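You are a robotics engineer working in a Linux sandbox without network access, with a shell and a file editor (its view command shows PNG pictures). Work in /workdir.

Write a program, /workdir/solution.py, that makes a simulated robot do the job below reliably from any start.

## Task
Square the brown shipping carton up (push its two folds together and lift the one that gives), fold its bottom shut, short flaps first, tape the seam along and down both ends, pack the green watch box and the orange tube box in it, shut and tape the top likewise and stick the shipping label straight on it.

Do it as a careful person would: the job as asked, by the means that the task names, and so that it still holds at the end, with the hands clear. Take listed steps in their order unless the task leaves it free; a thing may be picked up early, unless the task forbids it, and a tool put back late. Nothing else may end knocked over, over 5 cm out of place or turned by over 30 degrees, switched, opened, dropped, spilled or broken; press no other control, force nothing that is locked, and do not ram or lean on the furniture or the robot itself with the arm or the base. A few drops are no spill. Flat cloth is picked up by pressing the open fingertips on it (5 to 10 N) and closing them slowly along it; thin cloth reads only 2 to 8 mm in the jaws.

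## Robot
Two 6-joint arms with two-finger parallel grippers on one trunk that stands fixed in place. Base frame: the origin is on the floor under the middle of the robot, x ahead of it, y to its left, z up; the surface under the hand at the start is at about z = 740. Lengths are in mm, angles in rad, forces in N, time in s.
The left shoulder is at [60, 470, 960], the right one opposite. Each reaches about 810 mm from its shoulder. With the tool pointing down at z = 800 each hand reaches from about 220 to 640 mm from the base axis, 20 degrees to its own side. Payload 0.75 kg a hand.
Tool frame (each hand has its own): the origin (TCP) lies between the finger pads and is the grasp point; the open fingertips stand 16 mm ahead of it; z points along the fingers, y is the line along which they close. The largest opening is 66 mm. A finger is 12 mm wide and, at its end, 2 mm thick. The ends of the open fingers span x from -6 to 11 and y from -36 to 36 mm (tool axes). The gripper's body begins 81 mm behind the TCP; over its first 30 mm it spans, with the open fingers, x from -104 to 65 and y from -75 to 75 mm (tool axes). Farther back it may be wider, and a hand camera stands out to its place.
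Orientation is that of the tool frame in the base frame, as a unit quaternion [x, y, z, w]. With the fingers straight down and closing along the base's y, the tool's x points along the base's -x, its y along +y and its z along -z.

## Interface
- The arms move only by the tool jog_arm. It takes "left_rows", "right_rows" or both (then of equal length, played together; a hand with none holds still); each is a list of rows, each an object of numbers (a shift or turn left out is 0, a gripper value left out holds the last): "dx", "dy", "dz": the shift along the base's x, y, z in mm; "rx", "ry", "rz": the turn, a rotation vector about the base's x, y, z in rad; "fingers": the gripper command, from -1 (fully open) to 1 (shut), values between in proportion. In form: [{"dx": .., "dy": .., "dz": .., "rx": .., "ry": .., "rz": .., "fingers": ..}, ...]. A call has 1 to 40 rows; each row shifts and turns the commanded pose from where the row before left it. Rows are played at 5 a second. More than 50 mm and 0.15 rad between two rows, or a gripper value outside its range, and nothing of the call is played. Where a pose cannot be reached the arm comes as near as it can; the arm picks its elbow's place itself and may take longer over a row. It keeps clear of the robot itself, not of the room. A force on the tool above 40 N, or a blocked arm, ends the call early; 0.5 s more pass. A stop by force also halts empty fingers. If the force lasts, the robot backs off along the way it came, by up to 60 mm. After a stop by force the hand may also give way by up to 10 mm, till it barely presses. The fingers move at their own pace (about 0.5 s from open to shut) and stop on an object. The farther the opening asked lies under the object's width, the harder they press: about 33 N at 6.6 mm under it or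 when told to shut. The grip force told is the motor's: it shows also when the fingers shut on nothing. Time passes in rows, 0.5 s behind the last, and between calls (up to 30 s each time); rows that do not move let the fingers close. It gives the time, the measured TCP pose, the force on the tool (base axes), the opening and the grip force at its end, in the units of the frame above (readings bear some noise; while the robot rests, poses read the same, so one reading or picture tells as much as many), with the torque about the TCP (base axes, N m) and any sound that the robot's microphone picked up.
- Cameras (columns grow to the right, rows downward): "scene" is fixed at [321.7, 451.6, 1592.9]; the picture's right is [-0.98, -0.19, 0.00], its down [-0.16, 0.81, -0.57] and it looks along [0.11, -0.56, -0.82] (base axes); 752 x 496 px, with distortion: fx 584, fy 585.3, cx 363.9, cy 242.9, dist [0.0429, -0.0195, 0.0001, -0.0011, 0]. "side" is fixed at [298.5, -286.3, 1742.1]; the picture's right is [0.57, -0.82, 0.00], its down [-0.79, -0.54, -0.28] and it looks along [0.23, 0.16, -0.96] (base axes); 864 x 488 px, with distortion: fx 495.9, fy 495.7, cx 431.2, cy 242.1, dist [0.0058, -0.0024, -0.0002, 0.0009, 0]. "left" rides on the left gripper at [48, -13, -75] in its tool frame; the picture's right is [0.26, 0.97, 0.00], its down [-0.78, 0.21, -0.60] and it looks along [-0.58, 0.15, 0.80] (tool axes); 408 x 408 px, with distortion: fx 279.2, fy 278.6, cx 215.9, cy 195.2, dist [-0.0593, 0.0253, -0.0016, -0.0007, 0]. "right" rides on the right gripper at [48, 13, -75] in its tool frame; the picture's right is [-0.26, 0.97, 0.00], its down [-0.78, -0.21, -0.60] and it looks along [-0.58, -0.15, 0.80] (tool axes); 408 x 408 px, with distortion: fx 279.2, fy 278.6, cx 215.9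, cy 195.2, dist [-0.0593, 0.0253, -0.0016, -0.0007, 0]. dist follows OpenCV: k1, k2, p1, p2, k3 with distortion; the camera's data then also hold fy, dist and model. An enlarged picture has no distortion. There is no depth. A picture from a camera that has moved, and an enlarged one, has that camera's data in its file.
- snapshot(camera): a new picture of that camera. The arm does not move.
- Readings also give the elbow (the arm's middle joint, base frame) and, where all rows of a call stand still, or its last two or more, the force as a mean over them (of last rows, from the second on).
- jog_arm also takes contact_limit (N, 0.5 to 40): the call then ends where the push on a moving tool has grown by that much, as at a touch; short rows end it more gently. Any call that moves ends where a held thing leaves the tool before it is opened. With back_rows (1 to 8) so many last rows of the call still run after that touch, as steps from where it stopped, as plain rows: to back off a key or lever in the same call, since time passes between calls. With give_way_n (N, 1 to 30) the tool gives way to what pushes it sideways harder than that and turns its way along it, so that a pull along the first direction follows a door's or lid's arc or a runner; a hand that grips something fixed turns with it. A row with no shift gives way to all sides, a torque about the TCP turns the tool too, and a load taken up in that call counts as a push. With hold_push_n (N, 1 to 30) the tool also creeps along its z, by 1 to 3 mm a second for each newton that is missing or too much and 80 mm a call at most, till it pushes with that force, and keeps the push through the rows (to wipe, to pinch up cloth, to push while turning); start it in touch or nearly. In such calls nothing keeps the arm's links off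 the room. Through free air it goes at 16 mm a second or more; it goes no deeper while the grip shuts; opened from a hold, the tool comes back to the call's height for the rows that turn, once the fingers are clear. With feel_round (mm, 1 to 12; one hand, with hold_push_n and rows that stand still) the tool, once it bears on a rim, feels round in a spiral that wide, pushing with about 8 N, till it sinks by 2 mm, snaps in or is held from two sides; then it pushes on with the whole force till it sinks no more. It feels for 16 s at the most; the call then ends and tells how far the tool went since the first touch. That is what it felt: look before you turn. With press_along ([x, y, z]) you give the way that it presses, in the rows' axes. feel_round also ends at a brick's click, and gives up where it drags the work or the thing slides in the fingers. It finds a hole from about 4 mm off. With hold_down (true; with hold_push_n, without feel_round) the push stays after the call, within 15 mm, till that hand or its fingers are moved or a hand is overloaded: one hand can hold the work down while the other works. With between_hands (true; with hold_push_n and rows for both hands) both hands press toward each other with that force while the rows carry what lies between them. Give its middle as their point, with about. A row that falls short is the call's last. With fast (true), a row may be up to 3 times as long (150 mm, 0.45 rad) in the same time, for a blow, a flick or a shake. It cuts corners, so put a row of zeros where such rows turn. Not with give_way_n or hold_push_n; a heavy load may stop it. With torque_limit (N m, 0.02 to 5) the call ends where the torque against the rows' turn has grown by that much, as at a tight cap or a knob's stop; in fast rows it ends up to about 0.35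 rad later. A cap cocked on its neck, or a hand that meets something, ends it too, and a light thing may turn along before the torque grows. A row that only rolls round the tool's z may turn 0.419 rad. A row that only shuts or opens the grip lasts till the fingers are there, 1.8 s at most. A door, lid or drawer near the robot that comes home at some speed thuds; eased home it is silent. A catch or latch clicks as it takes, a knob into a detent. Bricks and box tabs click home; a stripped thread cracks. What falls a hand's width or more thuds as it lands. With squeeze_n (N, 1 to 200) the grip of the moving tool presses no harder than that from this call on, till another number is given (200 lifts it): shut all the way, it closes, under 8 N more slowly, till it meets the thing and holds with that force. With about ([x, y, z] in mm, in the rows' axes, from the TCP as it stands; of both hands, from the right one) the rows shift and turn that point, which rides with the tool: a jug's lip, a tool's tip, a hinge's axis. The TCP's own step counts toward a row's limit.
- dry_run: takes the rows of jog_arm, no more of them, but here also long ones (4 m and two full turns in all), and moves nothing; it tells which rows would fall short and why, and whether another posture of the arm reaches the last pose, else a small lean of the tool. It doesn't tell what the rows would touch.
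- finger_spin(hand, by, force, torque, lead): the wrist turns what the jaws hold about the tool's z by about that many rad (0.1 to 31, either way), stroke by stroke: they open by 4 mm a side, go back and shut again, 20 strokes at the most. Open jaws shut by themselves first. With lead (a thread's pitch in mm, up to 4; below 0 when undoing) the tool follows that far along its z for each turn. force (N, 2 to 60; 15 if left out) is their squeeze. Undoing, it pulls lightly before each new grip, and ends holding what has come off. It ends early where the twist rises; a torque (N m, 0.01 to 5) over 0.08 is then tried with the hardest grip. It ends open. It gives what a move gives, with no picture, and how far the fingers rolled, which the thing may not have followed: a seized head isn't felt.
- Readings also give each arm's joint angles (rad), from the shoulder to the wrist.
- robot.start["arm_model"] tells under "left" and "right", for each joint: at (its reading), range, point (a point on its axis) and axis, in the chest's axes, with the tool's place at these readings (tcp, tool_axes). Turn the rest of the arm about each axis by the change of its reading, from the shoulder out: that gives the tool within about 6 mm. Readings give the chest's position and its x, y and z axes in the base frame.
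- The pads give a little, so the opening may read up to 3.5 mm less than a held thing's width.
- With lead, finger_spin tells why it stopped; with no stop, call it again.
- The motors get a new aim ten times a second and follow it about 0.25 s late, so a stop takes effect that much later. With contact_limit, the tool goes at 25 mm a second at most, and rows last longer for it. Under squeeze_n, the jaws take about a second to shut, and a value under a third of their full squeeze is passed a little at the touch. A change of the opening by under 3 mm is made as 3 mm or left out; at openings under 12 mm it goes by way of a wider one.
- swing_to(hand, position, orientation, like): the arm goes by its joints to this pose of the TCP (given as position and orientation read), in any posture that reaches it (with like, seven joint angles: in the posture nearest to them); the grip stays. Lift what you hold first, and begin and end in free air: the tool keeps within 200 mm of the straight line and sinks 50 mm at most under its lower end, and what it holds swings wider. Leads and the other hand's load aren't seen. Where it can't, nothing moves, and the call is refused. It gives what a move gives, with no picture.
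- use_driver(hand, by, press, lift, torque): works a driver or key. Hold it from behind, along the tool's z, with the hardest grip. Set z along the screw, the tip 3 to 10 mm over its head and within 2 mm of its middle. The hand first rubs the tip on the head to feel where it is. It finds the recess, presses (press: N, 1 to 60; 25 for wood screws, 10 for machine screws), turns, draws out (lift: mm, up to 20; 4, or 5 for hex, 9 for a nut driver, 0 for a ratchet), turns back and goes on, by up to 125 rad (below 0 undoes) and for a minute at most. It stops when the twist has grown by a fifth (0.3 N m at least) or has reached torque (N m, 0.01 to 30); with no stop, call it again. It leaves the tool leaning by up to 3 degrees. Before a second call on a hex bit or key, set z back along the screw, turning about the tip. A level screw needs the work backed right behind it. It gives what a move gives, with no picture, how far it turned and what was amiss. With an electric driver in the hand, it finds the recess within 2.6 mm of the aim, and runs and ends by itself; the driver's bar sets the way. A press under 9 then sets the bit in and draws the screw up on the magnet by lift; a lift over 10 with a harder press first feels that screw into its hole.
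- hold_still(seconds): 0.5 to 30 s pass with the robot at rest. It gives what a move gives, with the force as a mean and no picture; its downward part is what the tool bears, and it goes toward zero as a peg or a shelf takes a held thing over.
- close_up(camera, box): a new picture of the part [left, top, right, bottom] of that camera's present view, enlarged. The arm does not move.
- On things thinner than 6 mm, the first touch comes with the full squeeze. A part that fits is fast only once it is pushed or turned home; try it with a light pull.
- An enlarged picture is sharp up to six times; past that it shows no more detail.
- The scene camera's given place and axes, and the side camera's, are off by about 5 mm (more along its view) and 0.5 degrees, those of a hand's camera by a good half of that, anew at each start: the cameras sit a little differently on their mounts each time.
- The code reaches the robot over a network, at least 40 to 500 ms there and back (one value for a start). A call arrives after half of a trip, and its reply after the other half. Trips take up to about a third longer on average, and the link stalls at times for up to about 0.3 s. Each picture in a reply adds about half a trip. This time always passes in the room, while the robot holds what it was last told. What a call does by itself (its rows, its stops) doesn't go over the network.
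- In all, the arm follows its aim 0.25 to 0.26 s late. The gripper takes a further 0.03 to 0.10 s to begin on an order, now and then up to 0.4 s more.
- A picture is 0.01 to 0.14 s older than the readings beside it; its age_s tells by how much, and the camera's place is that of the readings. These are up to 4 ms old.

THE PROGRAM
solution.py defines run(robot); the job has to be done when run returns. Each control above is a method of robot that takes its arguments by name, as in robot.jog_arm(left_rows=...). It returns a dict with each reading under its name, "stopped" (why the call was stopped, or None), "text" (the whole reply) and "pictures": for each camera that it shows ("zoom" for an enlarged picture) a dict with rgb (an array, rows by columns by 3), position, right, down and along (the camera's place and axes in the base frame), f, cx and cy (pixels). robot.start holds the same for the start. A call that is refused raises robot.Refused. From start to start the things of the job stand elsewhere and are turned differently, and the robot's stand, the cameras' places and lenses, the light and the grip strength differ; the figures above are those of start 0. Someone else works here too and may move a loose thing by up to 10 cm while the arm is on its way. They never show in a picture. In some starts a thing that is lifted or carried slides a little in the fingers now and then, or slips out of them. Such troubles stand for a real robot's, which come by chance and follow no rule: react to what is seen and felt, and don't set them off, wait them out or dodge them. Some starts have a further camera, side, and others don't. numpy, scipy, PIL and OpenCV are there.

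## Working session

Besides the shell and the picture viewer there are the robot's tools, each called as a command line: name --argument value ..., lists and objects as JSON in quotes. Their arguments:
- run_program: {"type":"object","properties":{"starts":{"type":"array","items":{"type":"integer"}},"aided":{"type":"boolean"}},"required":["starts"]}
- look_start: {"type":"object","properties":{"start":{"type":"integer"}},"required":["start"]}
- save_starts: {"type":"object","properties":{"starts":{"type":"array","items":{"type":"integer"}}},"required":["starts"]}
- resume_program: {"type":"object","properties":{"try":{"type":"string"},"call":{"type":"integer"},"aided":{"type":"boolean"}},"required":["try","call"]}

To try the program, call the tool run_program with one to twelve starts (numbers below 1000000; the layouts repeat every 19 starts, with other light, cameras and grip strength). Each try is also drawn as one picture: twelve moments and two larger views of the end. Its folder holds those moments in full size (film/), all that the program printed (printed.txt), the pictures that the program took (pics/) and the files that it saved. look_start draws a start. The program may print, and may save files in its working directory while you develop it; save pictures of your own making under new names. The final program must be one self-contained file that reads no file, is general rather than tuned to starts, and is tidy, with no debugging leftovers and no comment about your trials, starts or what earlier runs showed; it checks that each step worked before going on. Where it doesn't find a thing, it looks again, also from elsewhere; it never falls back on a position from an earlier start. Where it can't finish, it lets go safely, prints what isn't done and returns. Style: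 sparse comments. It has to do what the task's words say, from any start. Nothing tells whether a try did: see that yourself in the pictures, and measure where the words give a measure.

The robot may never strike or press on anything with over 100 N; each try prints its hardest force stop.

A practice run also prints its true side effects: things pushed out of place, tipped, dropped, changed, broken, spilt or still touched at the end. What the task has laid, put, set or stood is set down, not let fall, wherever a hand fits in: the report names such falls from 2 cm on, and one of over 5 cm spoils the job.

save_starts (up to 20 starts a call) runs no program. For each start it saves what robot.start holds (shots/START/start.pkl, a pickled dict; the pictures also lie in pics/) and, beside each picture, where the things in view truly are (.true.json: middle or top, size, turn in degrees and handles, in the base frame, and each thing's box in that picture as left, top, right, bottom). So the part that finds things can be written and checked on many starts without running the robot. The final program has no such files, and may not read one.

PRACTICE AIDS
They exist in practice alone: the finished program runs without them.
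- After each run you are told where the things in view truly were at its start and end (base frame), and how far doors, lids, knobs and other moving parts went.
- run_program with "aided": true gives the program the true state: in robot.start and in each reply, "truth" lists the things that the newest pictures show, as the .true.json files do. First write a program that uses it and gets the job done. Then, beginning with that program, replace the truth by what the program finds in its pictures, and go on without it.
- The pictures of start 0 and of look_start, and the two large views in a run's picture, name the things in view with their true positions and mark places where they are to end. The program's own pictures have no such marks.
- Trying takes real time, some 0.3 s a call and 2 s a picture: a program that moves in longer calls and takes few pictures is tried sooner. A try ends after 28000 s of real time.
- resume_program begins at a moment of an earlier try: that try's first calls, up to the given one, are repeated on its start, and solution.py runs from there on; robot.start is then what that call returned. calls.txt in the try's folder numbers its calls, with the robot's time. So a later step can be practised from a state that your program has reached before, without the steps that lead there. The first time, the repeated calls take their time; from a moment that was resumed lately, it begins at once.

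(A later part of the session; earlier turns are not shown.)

```bash
cd /workdir; cat src/55_survey.py src/50_hands.py src/85_job.py
```

```text
# How each thing looks, the region in which it is sought, the step of the search and the yaws.
SOUGHT = {'flat': (flat_model(), (280, -520), (640, 120), 20, np.arange(0, 180, 8)),
          'leaflet': (leaflet_model(), (650, -520), (960, 120), 20, np.arange(-30, 31, 6)),
          'gun': (gun_model(), (260, -840), (720, -170), 12, np.arange(-176, 181, 8)),
          'upturned gun': (upturned_model(), (260, -840), (720, -170), 12, np.arange(-176, 181, 8)),
          'label': (label_model(), (440, -160), (720, 360), 10, np.arange(-48, 49, 8)),
          'green': (box_model('green'), (210, -130), (600, 420), 9, np.arange(0, 360, 15)),
          'orange': (box_model('orange'), (210, -130), (600, 420), 8, np.arange(0, 360, 15)),
          'board': (board_model(), (270, -60), (540, 360), 15, np.arange(-40, 41, 8))}
SHAPES = {'flat': block(6 * Z, np.eye(3), (SPAN, 258, 12)), 'leaflet': leaflet_solids(), 'gun': placed(GUN, 29 * Z, np.eye(3)),
          'upturned gun': placed(GUN, 29 * Z, rot(math.pi * X)),
          'label': np.concatenate([block(vec(26, 0, FEEDER[2] / 2), np.eye(3), FEEDER), block(FEEDER[2] * Z, np.eye(3), (*LABEL, 2))]),
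          'board': block(BOARD[2] / 2 * Z, np.eye(3), BOARD),
          **{name: block((BOARD[2] + size[2] / 2) * Z, np.eye(3), size) for name, size in GOODS.items()}}
# Height, roll and pitch of a box that lies level, or tipped over the board's edge.
LEVEL = (9, 0, 0), (4, 0, 0), (0, 0, 0)
TIPPED = (5, 0.3, 0), (5, -0.3, 0), *[(7, 0.14 * math.cos(a), 0.14 * math.sin(a)) for a in np.arange(8) * math.pi / 4]


class Surveying(Hands):
    def view(self, name, P=None, half=0):
        cam = self.rig.zoom(name, P, half) if half and name not in HANDS else self.rig.look(name)
        free = free_view(self.rig, cam)
        if name not in self.grey:
            self.grey[name] = table_tone(cam, free)
        return View(cam, free, self.grey[name])

    def views(self, points, least=0.25):
        """Pictures from all cameras that see enough of these points."""
        middle = points.mean(0)
        half = np.linalg.norm(points - middle, axis=1).max() + 70
        near = [h for h in HANDS if norm(self.rig.arms[h].point - middle) < 520]
        return [self.view(name, middle, half) for name in [*self.rig.fixed, *near] if self.share(name, points) >= least]

    def watch(self, arm, points, distance, anew=False, steep=False):
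        """Takes the hand to where its camera sees the points and the arm hides few of them from the fixed cameras."""
        postures = view_postures(arm, points.mean(0), distance, self.rng, 0.4 if steep else 0.85) + [arm.goal_q] * (not anew and not steep)
        ways = np.array([norm((q - arm.goal_q) * (3, 3, 2, 1, 1.5, 0.7)) for q in postures])
        picks = np.argsort(abs(ways - 2.5 * anew))[:50]
        gap = clearance(arm, [postures[i] for i in picks], self.around(arm), 66)
        worth = {i: sum((1.5 if name == arm.name else 1) * self.share(name, points, {arm: postures[i]}) for name in (arm.name, *self.rig.fixed))
                 - 0.12 * abs(ways[i] - 2.5 * anew) for i in picks[gap > 35]}
        if worth and ways[max(worth, key=worth.get)]:
            self.travel(arm, postures[max(worth, key=worth.get)], None if len(arm.held) else OPEN)

    def lay(self, name, pose):
        self.poses[name] = pose
        self.things[name] = placed(SHAPES[name], on_table(pose, 0 * Z), rot_z(pose[2]))

    def match(self, name, views, near=None):
        """The thing's pose in these pictures, first sought near its last place, or None."""
        model, low, high, step, yaws = SOUGHT[name]
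        others = [self.things[n] for n in self.poses if n in self.things and n not in (name, 'board') and not {n, name} <= set(GOODS)]
        others.append(above(self.carton.panels(), TABLE + 45) if self.carton else solids())
        views = [view.without(np.concatenate(others)) for view in views]
        for wide in [False] * (near is not None) + [True]:
            guesses = model.search(views, low, high, step, np.radians(yaws)) if wide else [near]
            if name == 'flat' and wide:
                guesses = [guesses[0], guesses[0] + (0, 0, math.pi)]
            pose, clear, shown = model.fit(views, guesses, 1.5 * step)
            if name in GOODS:
                fits = {rest: box_model(name, *rest).fit(views, [pose], 10) for rest in LEVEL}
                if max(fit[1] for fit in fits.values()) < 0.46:
                    fits.update({rest: box_model(name, *rest).fit(views, [pose], 10) for rest in TIPPED})
                rest = self.rests[name] = max(fits, key=lambda rest: fits[rest][1] + 0.003 * rest[0] - 0.04 * (rest in TIPPED))
                model, (pose, clear, shown) = box_model(name, *rest), fits[rest]
            like = model.resemblance(views, pose)
            self.matched(name, views, pose, clear, shown, like)
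            if shown > 0.4 and clear > (0.3 if name == 'leaflet' else 0.38) and like > (0.06 if name in ('leaflet', 'orange') else 0.15):
                return vec(*pose[:2], wrap(pose[2]))
        return None

    def matched(self, *found):
        pass

    def find(self, name, arm, first=0, distance=340):
        """Looks for a thing from where the hands are, and then from elsewhere."""
        _, low, high, _, _ = SOUGHT[name]
        for attempt in range(first, 5):
            if name in self.things and attempt < 2:
                points = self.things[name][:, :8].reshape(-1, 3)
                points = np.vstack([points, (points + points.mean(0)) / 2])
            else:
                points, distance = grid(*(np.array([low, high]).T * 0.8 + np.add(low, high)[:, None] * 0.1), TABLE + 30, 70), 430
            if attempt:
                self.watch(arm, points, distance, attempt > 1)
            self.seen = self.views(points)
            pose = self.match(name, self.seen, self.poses.get(name))
            if pose is not None:
                self.lay(name, pose)
                return pose
        raise Trouble('the %s is not to be seen' % name)

    def still_there(self, name, within=9, turn=0.12):
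        """A last look from close by, before the hand closes in. It shows little, so each alarm makes it more lenient."""
        before, within, turn = self.poses[name], within + 4 * self.retries, turn + 0.04 * self.retries
        pose = self.match(name, self.views(block_edges(self.things[name], 40)[:, :3]), before)
        if pose is not None and (norm((pose - before)[:2]) > within or abs(math.sin(pose[2] - before[2])) > turn):
            self.lay(name, pose)
            raise Trouble('the %s has been moved' % name)
        return before if pose is None else pose

    def carton_points(self):
        return inner_points(self.carton.panels()[:8], 90)

    def see_carton(self, arm, bends=True):
        """Measures the opened carton; the hand goes to look, and looks again from elsewhere if need be."""
        for attempt in range(5):
            points = self.carton_points()
            self.watch(arm, np.vstack([points, WORK[::3]]) if attempt > 1 else points, 400 + 20 * attempt, attempt > 0)
            self.seen = self.views(points)
            for wide in (False, True):
                box, clear, shown = fit_carton(self.seen, self.carton, wide, bends)
                self.fitted(box, clear, shown, arm)
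                if clear > 0.31 - 0.02 * attempt and shown > 0.6:
                    self.carton = box
                    return
        raise Trouble('the carton is not to be seen standing')

    def fitted(self, *found):
        pass

    def carton_still_there(self):
        self.seen = self.views(self.carton_points())
        pose, clear, shown = carton_model(self.carton).fit(self.seen, [self.carton.pose], 5)
        self.fitted(self.carton.moved(pose), clear, shown, None)
        if shown > 0.4 and clear < 0.21 - 0.02 * self.retries:
            raise Trouble('the carton has been moved')

    def calibrate(self):
        """Finds the arms' and cameras' errors from pictures of the flat carton."""
        rig = self.rig

        def sight(name, pose, wide):
            cam = self.view(name, on_table(pose, 0 * Z), 270).cam
            found = match_flat(cam, free_view(rig, cam), pose, wide)
            return [(name, cam, found)] if found else []

        pose = self.poses['flat']
        for _ in range(3):
            sights = [s for name in rig.fixed for s in sight(name, pose, 18)]
            for arm, side in ((self.left, 1), (self.right, -1)):
                target = on_table(pose, side * np.clip(-200 - side * pose[1], 0, 100) * np.sign(math.sin(pose[2])) * X)
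                postures = view_postures(arm, target, 335, self.rng)
                self.park(self.other(arm))
                postures = telling_views(arm, [q for q, gap in zip(postures, clearance(arm, postures, self.around(arm), 66)) if gap > 40], 6)
                while postures:
                    self.travel(arm, postures.pop(int(np.argmin([abs(q - arm.goal_q).sum() for q in postures]))), OPEN)
                    sights += sight(arm.name, pose, 48)
            self.watch(self.right, on_table(pose, grid((-170, 170), (-120, 120), 5, 60)), 430)
            now = self.match('flat', [self.view(name) for name in rig.fixed], pose)
            if now is not None and norm((now - pose) * (1, 1, 200)) > 12:
                pose = now
            elif min(sum(name == hand for name, _, _ in sights) for hand in HANDS) >= 4:
                pose, misfit = self.adjust(pose, sights)
                if max(misfit) < 1.5:
                    return self.lay('flat', pose)
        raise Trouble('the arms could not be measured against the cameras')

    def adjust(self, pose, sights):
        return adjust(self.rig, pose, sights)

    def survey(self):
        rig, left, right = self.rig, self.left, self.right
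        self.things = {'table': solids(corners((180, 1100), (-900, 900), (300, TABLE))),
                       'unseen': solids(corners((180, 1100), (-900, 900), (TABLE, TABLE + 90))),
                       'leaflet': placed(leaflet_solids(500), vec(725, -200, TABLE), np.eye(3))}
        self.park(left)
        for attempt in range(3):
            self.watch(right, WORK, 430, attempt > 0)
            views = [self.view(name) for name in rig.fixed]
            for name in ('flat', 'leaflet'):
                for some in [views] + [[view] for view in views]:  # the cameras do not quite agree yet
                    pose = self.match(name, some)
                    if pose is not None:
                        self.lay(name, pose)
                        break
            if 'flat' in self.poses:
                break
        else:
            raise Trouble('the flat carton is not to be seen')
        self.calibrate()
        seen = []
        for arm, names, region in ((right, ['gun'], grid((320, 600), (-680, -400), TABLE + 30, 70)),
                                   (left, ['label', 'green', 'orange', 'board'], grid((280, 640), (-20, 300), TABLE + 30, 70))):
            self.watch(arm, region, 420)
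            views = self.views(region)
            seen += views
            for name in names:
                pose = self.match(name, views)
                self.lay(name, self.find(name, arm, 1) if pose is None else pose)
        seen += [self.view(name) for name in rig.fixed]
        pose = self.match('leaflet', seen, self.poses.get('leaflet'))
        if pose is not None:
            self.lay('leaflet', pose)
        self.edge = table_edge([view.without(np.concatenate([self.things[name] for name in self.poses])) for view in seen])
        del self.things['unseen']
        self.park(left)


TIP = vec(0, 0, 16)
WORK = grid((300, 580), (-380, 20), TABLE + 40, 57)
WEDGE = 33  # degrees between a finger's pad and its back


class Hands:
    """Moves that keep clear of the known things."""

    def __init__(self, robot):
        self.rig = Rig(robot)
        self.left, self.right = self.rig.left, self.rig.right
        self.things, self.poses, self.rests, self.grey = {}, {}, {}, {}
        self.rng = np.random.default_rng(0)
        self.carton = self.carried = None
        self.tried, self.retries = set(), 0

    def around(self, arm, without=(), extra=()):
        parts = [solids()] + [s for name, s in self.things.items() if name not in without] + list(extra)
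        if self.carton and 'carton' not in without:
            parts.append(self.carton.panels())
        if 'arm' not in without:
            parts.append(arm_solids(self.other(arm)))
        return np.concatenate(parts)

    def rate(self, arm, way, things, opening=None, skip=0, enough=20):
        """How much room a way leaves, in mm or the like, and the posture to begin it in."""
        q, room = arm.posture(way)
        if room < 0:
            return -100 + room, q
        qs = [q]
        for pose in way[1:]:
            qs.append(arm.solve(*pose, qs[-1])[0])
        return min(enough, 150 * room, clearance(arm, qs, things, opening, skip).min()), q

    def best(self, arm, way_for, options, things, **how):
        """The earliest option whose way leaves ample room, else the roomiest: the room, the option, its way and its posture."""
        best, top = None, -1e9
        for i, option in enumerate(options):
            way = way_for(*option)
            room, q = self.rate(arm, way, things, **how)
            score = room - 0.1 * i - 5 * (q[4] < 0) - 0.3 * abs(q - arm.goal_q).sum()
            if score > top:
                best, top = (room, option, way, q), score
            if top >= how.get('enough', 20) - 1 - 0.1 * i:
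                break
        return best

    def choose(self, arm, way_for, options, things, least=2, **how):
        best = self.best(arm, way_for, options, things, **how)
        self.chosen(arm, way_for, best)
        if best[0] < least:
            raise Trouble('the %s hand has no room' % arm.name)
        return best[1:]

    def chosen(self, arm, way_for, best):
        pass

    def other(self, arm):
        return self.left if arm is self.right else self.right

    def travel(self, arm, q, grip=None):
        for _ in range(3):
            if arm.q[2] < 0.25:  # rows cannot steer a stretched arm
                arm.resync()
                self.rig.swing(arm, arm.q + vec(0, -0.3, 0.45, 0, -0.15, 0))
            opening, things = arm.opening if grip is None else max(arm.opening, 33 * (1 - grip)), self.around(arm)
            way = next(filter(None, (find_way(arm, arm.goal_q, q, things, opening, margin) for margin in (28, 18, 10))), None)
            if way is None:
                raise Trouble('no free way for the %s hand' % arm.name)
            why = self.rig.sweep(arm, way, grip)
            if not why and abs(arm.q - q).max() < 0.2 and norm(arm.pose[0] - arm.goal[0]) < 25:
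                return
            if why and why != 'out of reach':
                break
            arm.resync()
        raise Trouble('the %s hand was held up (%s)' % (arm.name, why))

    def hold(self, arm, parts):
        p, R = arm.pose
        arm.take(placed(parts, -R.T @ p, R.T))

    def leave(self, arm, *shifts, grip=None, step=15):
        """Takes the load off and draws the hand away, nearer to its shoulder where it would be out of reach."""
        p, R = arm.goal
        way, home = [], unit((arm.shoulder - p) * (1, 1, 0))
        for d in shifts:
            way.append(next(((p + d + k * home, R) for k in range(0, 60, 4) if arm.solve(p + d + k * home, R)[1] > 0.005), (p, R)))
        self.rig.move({arm: way}, None if grip is None else {arm: grip}, {arm: 0 * Z}, step=step)

    def share(self, name, points, postures={}):
        """How many of the points a camera would see."""
        rig = self.rig
        if name in HANDS:
            arm = rig.arms[name]
            cam = arm.lens.at(*arm.camera(postures.get(arm, arm.q)))
        else:
            cam = rig.corrected(name, rig.fixed[name])
        parts = np.concatenate([in_sight(arm, cam, postures.get(arm, arm.q)) for arm in rig.arms.values()])
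        return np.mean(cam.inside(cam.project(points), 5) & ~hidden(cam.pos, points, parts))

    def park(self, arm, grip=None):
        """Out of the other arm's way and of the fixed cameras' sight."""
        postures = [arm.solve(vec(x, y * arm.side, z), fork(X, 90), vec(0, 0, 1.5, 0, 1.5, 0))[0]
                    for x, y, z in ((300, 380, 1080), (260, 300, 1120), (300, 560, 1080), (240, 700, 1100))]
        worth = [sum(self.share(name, WORK, {arm: q}) for name in self.rig.fixed) - 0.04 * i for i, q in enumerate(postures)]
        q = postures[np.argmax(worth)]
        if abs(q - arm.goal_q).max() > 0.01:
            self.travel(arm, q, grip)


class Job(Labelling):
    def steps(self):
        def shut(end):
            return [('fold the far short flap of the ' + end, lambda: self.fold_short_flap(FAR)),
                    ('fold the near short flap of the ' + end, lambda: self.fold_short_flap(NEAR)),
                    ('fold the long flaps of the %s and tape them' % end, self.tape_shut)]

        return [('find the things', self.survey), ('square the carton', self.square), *shut('bottom'),
                ('turn the carton over', self.turn_over), ('open its top', self.splay),
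                ('pack the green box', self.pack_green), ('pack the orange box', self.pack_orange), *shut('top'),
                ('stick the label on', self.label), ('put the tape gun back and clear the hands', self.finish)]

    def finish(self):
        self.stow_gun()
        self.park(self.right)

    def free(self, arm):
        """Takes a hand off the work. It keeps a box or the label that it carries, and puts the gun back."""
        if self.carried and not self.holds(*self.carried[:2]):
            self.carried = None
        if self.carried and self.carried[0] is arm or self.label_grip and arm is self.left:
            return self.leave(arm, max(0, TABLE + 230 - arm.point[2]) * Z)
        if arm.weight[0] and arm.opening > 15:
            self.leave(arm, 60 * Z)
            return self.put_gun_back()
        arm.let_go()
        if arm is self.left and self.on_seam:
            return self.release_seam()
        if arm.point[2] < TABLE + 280:
            grip = {arm: max(OPEN, 1 - (arm.opening + 20) / 33)} if arm.opening > 1 and arm.squeeze > 3 else None
            self.rig.move({arm: [(None, None)]}, grip, {arm: 0 * Z}, rest=2, squeeze_n=200)
            self.leave(arm, 15 * Z - 30 * arm.goal[1][:, 2], 70 * Z - 60 * arm.goal[1][:, 2])

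    def recover(self, why):
        for arm in (self.right, self.left):
            self.free(arm)
        empty = [arm for arm in (self.left, self.right) if not len(arm.held)]
        for arm in empty:
            self.park(arm)
        if self.carton:
            self.see_carton(empty[-1])

    def persist(self, name, step, tries=10):
        trouble = None
        for attempt in range(tries):
            self.retries = attempt
            try:
                if trouble:
                    print('Trying again to %s: %s.' % (name, trouble))
                    self.recover(trouble)
                return step()
            except (Trouble, self.rig.robot.Refused) as why:
                trouble = why
        raise trouble

    def give_up(self):
        """Sets a carried box back where it was taken, and clears the hands."""
        if self.carried:
                self.set_back()
        for act in (self.free, self.park):
            for arm in (self.right, self.left):
                    act(arm)
```

```bash
cd /workdir; cat src/00_geometry.py src/10_motion.py src/25_things.py
```

```text
"""Squares a flat shipping carton, tapes its bottom, packs two boxes in it, tapes its top and labels it."""
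import contextlib
import copy
import functools
import itertools
import math
import re
import numpy as np
import cv2
from scipy.ndimage import map_coordinates
from scipy.optimize import least_squares
from scipy.sparse.csgraph import dijkstra
from scipy.spatial.transform import Rotation

TABLE = 740.0
X, Y, Z = np.eye(3)
HANDS = ('left', 'right')
OPEN, SHUT = -1.0, 1.0
rad = math.radians


class Trouble(Exception):
    pass


def vec(*a):
    return np.array(a, float)


def norm(v):
    return float(np.linalg.norm(v))


def unit(v):
    return np.asarray(v, float) / norm(v)


def rot(v):
    return cv2.Rodrigues(np.asarray(v, float))[0]


def unrot(R):
    return Rotation.from_matrix(R).as_rotvec()


def rot_y(a):
    c, s = math.cos(a), math.sin(a)
    return np.array([[c, 0, s], [0, 1, 0], [-s, 0, c]])


def rot_z(a):
    c, s = math.cos(a), math.sin(a)
    return np.array([[c, -s, 0], [s, c, 0], [0, 0, 1]])


def wrap(a):
    return (a + math.pi) % (2 * math.pi) - math.pi


def frame(z, y):
    """Tool axes with the fingers along z, closing as nearly along y as they can."""
    z = unit(z)
    y = unit(np.asarray(y, float) - z * np.dot(y, z))
    return np.column_stack([np.cross(y, z), y, z])


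def pointing(d, pitch):
    return unit(d) * math.cos(rad(pitch)) - Z * math.sin(rad(pitch))


def chisel(d, pitch, flip=1):
    """Tool axes that point along d, pitch degrees down, with one finger above the other."""
    return frame(pointing(d, pitch), flip * pointing(d, pitch - 90))


def fork(d, pitch, flip=1):
    """Likewise with the fingers side by side; unflipped, the hand's camera is underneath."""
    return frame(pointing(d, pitch), flip * np.cross(Z, unit(d)))


def with_point(tip, P, R):
    """The pose that has this point of the tool at P."""
    return P - R @ tip, R


class Camera:
    def __init__(self, pic):
        self.rgb = pic.get('rgb')
        self.pos = np.array(pic['position'], float)
        u, _, v = np.linalg.svd(np.column_stack([pic['right'], pic['down'], pic['along']]))
        self.R = u @ v
        self.K = np.array([[pic['f'], 0, pic['cx']], [0, pic.get('fy', pic['f']), pic['cy']], [0, 0, 1.0]])
        self.dist = np.array(pic.get('dist', np.zeros(5)), float)

    def at(self, pos, R):
        c = Camera.__new__(Camera)
        c.__dict__.update(self.__dict__, pos=pos, R=R)
        return c

    def project(self, P):
        c = (np.asarray(P, float) - self.pos) @ self.R
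        z = np.maximum(c[..., 2], 1e-3)
        x, y = np.clip(c[..., 0] / z, -3, 3), np.clip(c[..., 1] / z, -3, 3)
        k1, k2, p1, p2, k3 = self.dist
        r2 = np.minimum(x * x + y * y, 1.5)
        s = 1 + r2 * (k1 + r2 * (k2 + r2 * k3))
        u = x * s + 2 * p1 * x * y + p2 * (r2 + 2 * x * x)
        v = y * s + p1 * (r2 + 2 * y * y) + 2 * p2 * x * y
        return np.stack([u * self.K[0, 0] + self.K[0, 2], v * self.K[1, 1] + self.K[1, 2]], -1)

    def rays(self, uv):
        uv = np.asarray(uv, float)
        n = cv2.undistortPoints(uv.reshape(-1, 1, 2), self.K, self.dist).reshape(-1, 2)
        d = np.c_[n, np.ones(len(n))] @ self.R.T
        return (d / np.linalg.norm(d, axis=1, keepdims=True)).reshape(uv.shape[:-1] + (3,))

    def on_level(self, uv, z):
        d = self.rays(uv)
        return self.pos + d * ((z - self.pos[2]) / d[..., 2])[..., None]

    def inside(self, uv, margin=0):
        h, w = self.rgb.shape[:2]
        return (uv.min(-1) >= margin) & (uv[..., 0] <= w - 1 - margin) & (uv[..., 1] <= h - 1 - margin)


class Arm:
    """One arm. Poses are true ones: the readings corrected by err, which the cameras find."""
    UPPER, FORE, HAND = vec(59.55, 0, 300), 300.0, 199.8
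    LOW = vec(-3.05, -1.81, 0.035, -3.05, -1.83, -3.05)
    HIGH = vec(3.05, 1.22, 3.10, 3.05, 2.19, 3.05)
    STIFF = vec(80, 480, 400, 65, 85, 15) * 1000  # N mm a rad
    FRICTION = vec(1.7, 10.5, 5, 2.7, 3.3, 2) / 1000

    def __init__(self, name, start):
        self.name = name
        self.side = side = 1 if name == 'left' else -1
        self.shoulder = np.array(start['chest position']) + vec(60, 470 * side, 0)
        self.sign = vec(-side, 1, 1, -side, 1, -side)
        self.err = np.zeros(17)  # joint offsets, base shift, base tilt, camera shift, camera turn
        self.slack = np.zeros(6)
        self.tip = np.zeros(3)  # the point of the tool that presses
        self.let_go()
        self.read(start)
        self.resync()
        if name in start.get('pictures', {}):
            self.lens = Camera(start['pictures'][name])
            p, R = self.chain(self.q)[:2]
            self.mount = R.T @ (self.lens.pos - p), R.T @ self.lens.R

    def read(self, reply):
        n = self.name
        q = np.array(reply[n + '_joint angles'])[[0, 1, 3, 4, 5, 6]]
        self.q = self.joints(np.array(reply[n + '_position']), Rotation.from_quat(reply[n + '_orientation']).as_matrix(), q)[0]
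        if abs(self.q - q).max() > 0.02:
            self.q = q
        self.force = np.array(reply[n + '_force'])
        self.opening, self.squeeze = reply[n + '_opening'], reply[n + '_grip_force']

    def take(self, parts):
        """From now on the hand carries these solids, given in its own frame."""
        self.held, self.width = parts, self.opening

    def let_go(self):
        self.held, self.width = solids(), 0.0
        self.weight = 0.0, np.zeros(3)  # of what it holds, and where that bears

    def resync(self):
        self.bias = np.zeros(6)
        self.aim = self.chain(self.q + self.sag(self.q) + self.FRICTION * self.slack)[:2]
        self.goal_q, self.load = self.q.copy(), np.zeros(3)

    def chain(self, q):
        a = q * self.sign
        R = rot_z(a[0]) @ rot_y(a[1])
        elbow = self.shoulder + R @ self.UPPER
        R = R @ rot_y(a[2])
        wrist = elbow + R[:, 2] * self.FORE
        R = R @ rot_z(a[3]) @ rot_y(a[4]) @ rot_z(a[5])
        return wrist + R[:, 2] * self.HAND, R, elbow, wrist

    def sag(self, q):
        p, R, elbow, wrist = self.chain(q)
        out = rot_z(q[0] * self.sign[0])[:, 0]
        hand = p + R @ vec(-15, 0, -100) - wrist
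        moment = np.cross(hand, -Z) @ unit(wrist - elbow) * self.sign[3]
        return vec(0, -4 - 0.029 * (wrist - self.shoulder) @ out,
                   5.7 - 0.047 * (wrist - elbow) @ out - 0.033 * hand @ out, -0.067 * moment, 0, 0) / 1000

    def jacobian(self, q, tip):
        points = [p + R @ tip for p, R, _, _ in map(self.chain, q + np.vstack([np.zeros(6), 1e-4 * np.eye(6)]))]
        return (np.array(points[1:]) - points[0]).T / 1e-4

    def joints(self, p, R, near):
        """Joint angles for a pose, nearest to near, and the room left to their limits (rad)."""
        d = p - R[:, 2] * self.HAND - self.shoulder
        upper, slant = norm(self.UPPER), math.atan2(self.UPPER[0], self.UPPER[2])
        c = (d @ d - upper ** 2 - self.FORE ** 2) / (2 * upper * self.FORE)
        bend = math.acos(min(1, max(-1, c)))
        a0 = math.atan2(d[1], d[0])
        a1 = math.atan2(math.hypot(d[0], d[1]), d[2]) - slant
        a1 -= math.atan2(self.FORE * math.sin(bend), upper + self.FORE * math.cos(bend))
        M = (rot_z(a0) @ rot_y(a1 + bend + slant)).T @ R
        both = [self.sign * vec(a0, a1, bend + slant, math.atan2(s * M[1, 2], s * M[0, 2]),
                                s * math.acos(min(1, max(-1, M[2, 2]))), math.atan2(s * M[2, 1], -s * M[2, 0]))
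                for s in (1, -1)]
        q = min((near + wrap(q - near) for q in both), key=lambda q: abs(q - near).sum() + 2 * (q[4] * near[4] < 0))
        return q, min((q - self.LOW).min(), (self.HIGH - q).min(), 2 * (1 - c))

    def place(self, q, err=None):
        e = self.err if err is None else err
        p, R = self.chain(q + e[:6])[:2]
        B = rot([e[9], e[10], 0])
        return B @ (p - self.shoulder) + self.shoulder + e[6:9], B @ R

    def solve(self, p, R, near=None):
        e = self.err
        B = rot([e[9], e[10], 0]).T
        near = self.goal_q if near is None else near
        q, room = self.joints(B @ (p - self.shoulder - e[6:9]) + self.shoulder, B @ R, near + e[:6])
        q = q - e[:6]
        return q, min(room, (q - self.LOW).min(), (self.HIGH - q).min())

    def reaching(self, q, P, tip=np.zeros(3)):
        """The posture with this point of the tool at P and the wrist's joints as they are."""
        q = q.copy()
        for _ in range(6):
            p, R = self.place(q)
            q[:3] += np.linalg.solve(self.jacobian(q, tip)[:, :3], P - p - R @ tip)
        return q

    def trace(self, poses, q):
        """Follows the poses from posture q: the least room to a limit or to a straight wrist (rad), and the last posture."""
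        least = 1.0
        for (p0, R0), (p1, R1) in zip(poses[:1] + poses, poses):
            r = unrot(R1 @ R0.T)
            n = math.ceil(max(norm(p1 - p0) / 60, norm(r) / 0.25, 0.5))
            for t in np.arange(1, n + 1) / n:
                q, room = self.solve(p0 + t * (p1 - p0), rot(t * r) @ R0, q)
                least = min(least, room, abs(q[4] + self.err[4]) - 0.25, abs(q[4]) - 0.2)
        return least, q

    def postures(self, poses):
        """The two postures in which these poses can be begun, each with its room."""
        q = self.solve(*poses[0], vec(0, 0.3, 1.3, 0, 1.2, 0))[0]
        other = self.solve(*poses[0], np.r_[q[:3], wrap(q[3] + math.pi), -q[4], wrap(q[5] + math.pi)])[0]
        return [(q, self.trace(poses, q)[0]) for q in (q, other)]

    def posture(self, poses):
        return max(self.postures(poses), key=lambda t: min(t[1], 0.12) - 0.04 * (t[0][4] < 0))

    def camera(self, q, err=None):
        e = self.err if err is None else err
        p, R = self.place(q, e)
        return p + R @ (self.mount[0] + e[11:14]), R @ rot(e[14:17]) @ self.mount[1]

    @property
    def pose(self):
        return self.place(self.q)

    @property
    def goal(self):
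        return self.place(self.goal_q)

    @property
    def point(self):
        return self.pose[0] + self.pose[1] @ self.tip

    @property
    def lag(self):
        return self.goal[0] + self.goal[1] @ self.tip - self.point

    def more(self, axes=np.eye(3), most=20):
        """The load that would make up the tip's present lag along these axes."""
        A = np.atleast_2d(axes)
        J = self.jacobian(self.q, self.tip)
        f = self.load + A.T @ A @ np.linalg.inv(J / self.STIFF @ J.T + 0.2 * np.eye(3)) @ A.T @ A @ self.lag
        along = A.T @ A @ f
        return f - along * max(0, 1 - most / max(norm(along), 1e-6))

    def lead(self, q, load):
        strain = sum(f @ self.jacobian(q, at) for f, at in ((load, self.tip), (self.weight[0] * Z, self.weight[1])) if f.any()) / self.STIFF
        return self.sag(q) + self.FRICTION * self.slack + strain

    def row(self, q, load):
        """The jog row that brings the joints to q, with their sag and friction made up for."""
        self.slack = np.clip(self.slack + (q - self.goal_q) / 0.002, -1, 1)
        self.bias *= math.exp(-abs(q - self.goal_q).max() / 0.5)
        p, R = self.chain(q + self.lead(q, load) + self.bias)[:2]
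        d, r = p - self.aim[0], unrot(R @ self.aim[1].T)
        k = min(1, 49 / max(norm(d), 1), 0.147 / max(norm(r), 0.01))
        self.aim = self.aim[0] + k * d, rot(k * r) @ self.aim[1]
        self.goal_q, self.load = q, load
        return dict(zip(('dx', 'dy', 'dz', 'rx', 'ry', 'rz'), map(float, k * np.r_[d, r])))


class Rig:
    def __init__(self, robot):
        self.robot = robot
        self.arms = {h: Arm(h, robot.start) for h in HANDS}
        self.left, self.right = self.arms['left'], self.arms['right']
        self.fixed = {n: Camera(p) for n, p in robot.start.get('pictures', {}).items() if n not in HANDS}
        self.fixed_err = {n: np.zeros(6) for n in self.fixed}
        self.sounds = []

    def heard(self, reply):
        self.sounds += [word for line in reply.get('text', '').split('\n') if line.startswith('heard') for word in re.findall('rip|snap', line)]
        if 'left_position' in reply:
            for arm in self.arms.values():
                arm.read(reply)
        return reply

    def play(self, joints, grips=None, loads=None, ramp=3, **options):
        """joints: arm -> joint angles row by row; grips: arm -> gripper value; loads: arm -> force to press with."""
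        n = max(map(len, joints.values()))
        share = np.minimum(1, np.arange(1, n + 1) / min(n, ramp))[:, None]
        loads = {arm: (loads or {}).get(arm, arm.load) for arm in joints}
        loads = {arm: f if np.ndim(f) == 2 else arm.load + share * (f - arm.load) for arm, f in loads.items()}
        for first in range(0, n, 40):
            rows = {}
            for arm, qs in joints.items():
                grip = np.broadcast_to((grips or {}).get(arm, np.nan), n)
                rows[arm.name + '_rows'] = [
                    dict(arm.row(qs[min(i, len(qs) - 1)], loads[arm][i]), **({} if np.isnan(grip[i]) else {'fingers': float(grip[i])}))
                    for i in range(first, min(n, first + 40))]
            reply = self.heard(self.robot.jog_arm(**rows, **options))
            why = reply['stopped'] or ('out of reach' if 'out of reach' in reply['text'] else None)
            if why:
                for arm in self.arms.values():
                    if arm in joints or reply['stopped']:
                        arm.resync()
            self.check_loads()
            if why:
                return why
        return None

    def check_loads(self):
        for arm in self.arms.values():
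            if arm.opening < 0.4 * arm.width - 0.3:
                arm.let_go()
                raise Trouble('something slipped out of the %s hand' % arm.name)

    def move(self, ways, grips=None, loads=None, step=30, turn=0.1, rest=0, **options):
        """ways: arm -> poses (p, R), joined by straight lines; the arms' lists run in step. A load is one force, or one a pose."""
        at, ends = {arm: arm.goal for arm in ways}, [0]
        joints = {arm: [arm.goal_q] for arm in ways}
        for i in range(max(map(len, ways.values()))):
            legs = {}
            for arm, way in ways.items():
                p, R = (old if new is None else new for old, new in zip(at[arm], way[min(i, len(way) - 1)]))
                legs[arm] = at[arm], p - at[arm][0], unrot(R @ at[arm][1].T)
                at[arm] = np.asarray(p, float), R
            n = max(math.ceil(max(norm(d) / step, norm(r) / turn, 0.01) - 1e-6) for _, d, r in legs.values())
            for arm, ((p, R), d, r) in legs.items():
                for t in np.arange(1, n + 1) / n:
                    q, room = arm.solve(p + t * d, rot(t * r) @ R, joints[arm][-1])
                    if room < 0 and room < arm.solve(*arm.goal)[1] - 0.01:
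                        raise Trouble('the %s hand cannot reach %s' % (arm.name, np.round(p + t * d)))
                    joints[arm].append(q)
            ends.append(ends[-1] + n)
        rows = np.arange(1, ends[-1] + rest + 1)
        loads = {arm: f if np.ndim(f) == 1 else np.column_stack([np.interp(rows, ends, c) for c in np.vstack([arm.load, f]).T])
                 for arm, f in (loads or {}).items()}
        return self.play({arm: qs[1:] + qs[-1:] * rest for arm, qs in joints.items()}, grips, loads, **options)

    def go(self, arm, p=None, R=None, grip=None, **options):
        return self.move({arm: [(p, R)]}, None if grip is None else {arm: grip}, **options)

    def shift(self, arm, d, **options):
        return self.go(arm, arm.goal[0] + d, **options)

    def sweep(self, arm, way, grip=None):
        """way: joint angles, joined by straight lines in joint space."""
        grips, joints, q0 = None if grip is None else {arm: grip}, [], arm.goal_q

        def towards(a, b):
            fine = [arm.chain(a + (b - a) * t)[:2] for t in np.linspace(0, 1, 9)]
            n = max(max(norm(v[0] - u[0]) / 38, norm(unrot(v[1] @ u[1].T)) / 0.125) for u, v in zip(fine, fine[1:]))
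            n = max(1, math.ceil(max(8 * n, abs(b - a).max() / 0.2)))
            return [a + (b - a) * t for t in np.arange(1, n + 1) / n]

        for q1 in way:
            if q0[4] * q1[4] < 0:
                straight = q0 + (q1 - q0) * q0[4] / (q0[4] - q1[4])
                bent = vec(0, 0, 0, 0, math.copysign(0.28, q0[4]), 0)
                why = self.play({arm: joints + towards(q0, straight + bent)}, grips) or self.swing(arm, straight - bent)
                if why:
                    return why
                joints, q0 = [], straight - bent
            joints += towards(q0, q1)
            q0 = q1
        return self.play({arm: joints}, grips)

    def swing(self, arm, q):
        """Goes to q by the joints: the only way through the straight wrist."""
        arm.slack = np.clip(arm.slack + (q - arm.goal_q) / 0.002, -1, 1)
        aimed = q + arm.lead(q, arm.load) + arm.bias
        p, R = arm.chain(aimed)[:2]
        try:
            reply = self.heard(self.robot.swing_to(hand=arm.name, position=p.tolist(), orientation=Rotation.from_matrix(R).as_quat().tolist(),
                                                   like=np.insert(aimed, 2, 0).tolist()))
        except self.robot.Refused as why:
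            raise Trouble('the %s wrist cannot swing over (%s)' % (arm.name, why))
        arm.aim, arm.goal_q = (p, R), q
        if reply['stopped']:
            self.left.resync()
            self.right.resync()
        self.check_loads()
        return reply['stopped']

    def settle(self, *arms, within=1.2, tries=3):
        """In free air: closes in on the goal. It leaves off where a hand does not follow."""
        before = dict.fromkeys(arms, math.inf)
        for _ in range(tries):
            off = {arm: norm(arm.pose[0] - arm.goal[0]) for arm in before}
            before = {arm: gap for arm, gap in off.items() if within < gap < max(5, 0.7 * before[arm])}
            if not before:
                break
            goals = {arm: [arm.goal_q] for arm in before}
            for arm in before:
                arm.bias = arm.joints(*arm.aim, arm.q)[0] - arm.q - arm.lead(arm.q, arm.load)
                arm.goal_q = arm.q.copy()
            self.play(goals)

    def look(self, name):
        """A picture, with its camera at the true place."""
        cam = Camera(self.heard(self.robot.snapshot(camera=name))['pictures'][name])
        if name in HANDS:
            arm = self.arms[name]
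            R = cam.R @ arm.mount[1].T
            cam.q = arm.joints(cam.pos - R @ arm.mount[0], R, arm.q)[0]
            return cam.at(*arm.camera(cam.q))
        return self.corrected(name, cam)

    def corrected(self, name, cam, err=None):
        e, given = self.fixed_err[name] if err is None else err, getattr(cam, 'given', cam)
        cam = cam.at(given.pos + e[:3], rot(e[3:]) @ given.R)
        cam.given = given
        return cam

    def zoom(self, name, P, half):
        """An enlarged picture from a fixed camera of half mm around P."""
        cam = self.corrected(name, self.fixed[name])
        h, w = cam.rgb.shape[:2]
        s = min(half * cam.K[0, 0] / norm(P - cam.pos), h / 2)
        u, v = np.clip(cam.project(P), s, (w - s, h - s))
        box = [int(u - s), int(v - s), int(u + s), int(v + s)]
        return self.corrected(name, Camera(self.heard(self.robot.close_up(camera=name, box=box))['pictures']['zoom']))


LONG, SHORT, HEIGHT, FLAP, CARD = 210.0, 150.0, 106.0, 76.0, 3.5
SPAN = LONG + SHORT
FAR, LEFT, NEAR, RIGHT = range(4)


class Carton:
    """The opened carton. Its frame lies in the middle of the upper rim, x along the seam. Flap angles: 0 straight, 90 shut."""

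    def __init__(self, p, R, skew=0.0, upper=(0, 0, 0, 0), lower=(0, 0, 0, 0)):
        self.p, self.R, self.skew = np.array(p, float), R, skew
        self.upper, self.lower = np.array(upper, float), np.array(lower, float)

    def but(self, **changes):
        return Carton(**{**self.__dict__, **changes})

    @property
    def yaw(self):
        return math.atan2(self.R[1, 0], self.R[0, 0])

    @property
    def pose(self):
        return vec(*self.p[:2], self.yaw)

    def moved(self, pose):
        return self.but(p=vec(*pose[:2], self.p[2]), R=rot_z(pose[2]))

    def solid(self):
        return block(self.at(0, 0, 2 - HEIGHT / 2), self.R, (LONG + 12, SHORT + 12, HEIGHT + 14))

    def at(self, *P):
        return self.p + self.R @ vec(*P)

    def heading(self, degrees):
        return self.R @ rot_z(rad(degrees))[:, 0]

    def hinge(self, side):
        """The middle of a wall's upper crease, its direction, the wall's outward normal and half its length."""
        across = self.heading(90 - self.skew)
        arms = [self.R[:, 0] * LONG / 2, across * SHORT / 2, -self.R[:, 0] * LONG / 2, -across * SHORT / 2]
        along = unit(arms[(side + 1) % 4])
        return self.p + arms[side] - self.R[:, 2] * 4 * (side % 2 == 0), along, np.cross(along, self.R[:, 2]), norm(arms[(side + 1) % 4])

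    def on_flap(self, side, angle, r, aside=0.0, off=CARD):
        """The point r from the crease and off from the inner face, and the flap's outward normal."""
        p, along, out, _ = self.hinge(side)
        c, s = math.cos(rad(angle)), math.sin(rad(angle))
        normal = c * out + s * self.R[:, 2]
        return p + r * (c * self.R[:, 2] - s * out) + aside * along + off * normal, normal

    def panels(self):
        """Solids for the four walls, the upper flaps and the lower flaps."""
        walls, flaps, up = [], [[], []], self.R[:, 2]
        for side in range(4):
            p, _, out, half = self.hinge(side)
            tall = HEIGHT - 8 * (side % 2 == 0)
            walls.append(block(p + (CARD * out - tall * up) / 2, frame(up, out), (2 * half, CARD, tall)))
            for end, angle, crease, way in ((0, self.upper[side], p, up), (1, self.lower[side], p - tall * up, -up)):
                c, s = math.cos(rad(angle)), math.sin(rad(angle))
                d, normal = c * way - s * out, c * out + s * way
                flaps[end].append(block(crease + (FLAP * d + CARD * normal) / 2, frame(d, normal), (2 * half - 7, CARD, FLAP)))
        return np.concatenate(walls + flaps[0] + flaps[1])


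# The tape gun in its own frame: lying on its side, x from the handle to the roller, z up.
ROLLER, ROLLER_RADIUS = vec(141.5, -50.5, 0), 12.0
GUN = solids(corners((-153, -27), (-30, -6), (-18, 18)), corners((-20, 90), (-47, 63), (-29, 29)), corners((90, 153), (-62, -20), (-29, 27)))

GOODS = {'green': vec(90, 55, 42), 'orange': vec(105, 38, 38)}
LABEL, FEEDER, BOARD = vec(114, 76), vec(118, 120, 75), vec(190, 160, 9)


def leaflet_solids(half=210):
    return solids(*[corners((x, 97), (-half, half), (0, z)) for x, z in ((-96, 50), (-63, 120), (-17, 190), (30, 265))])
```

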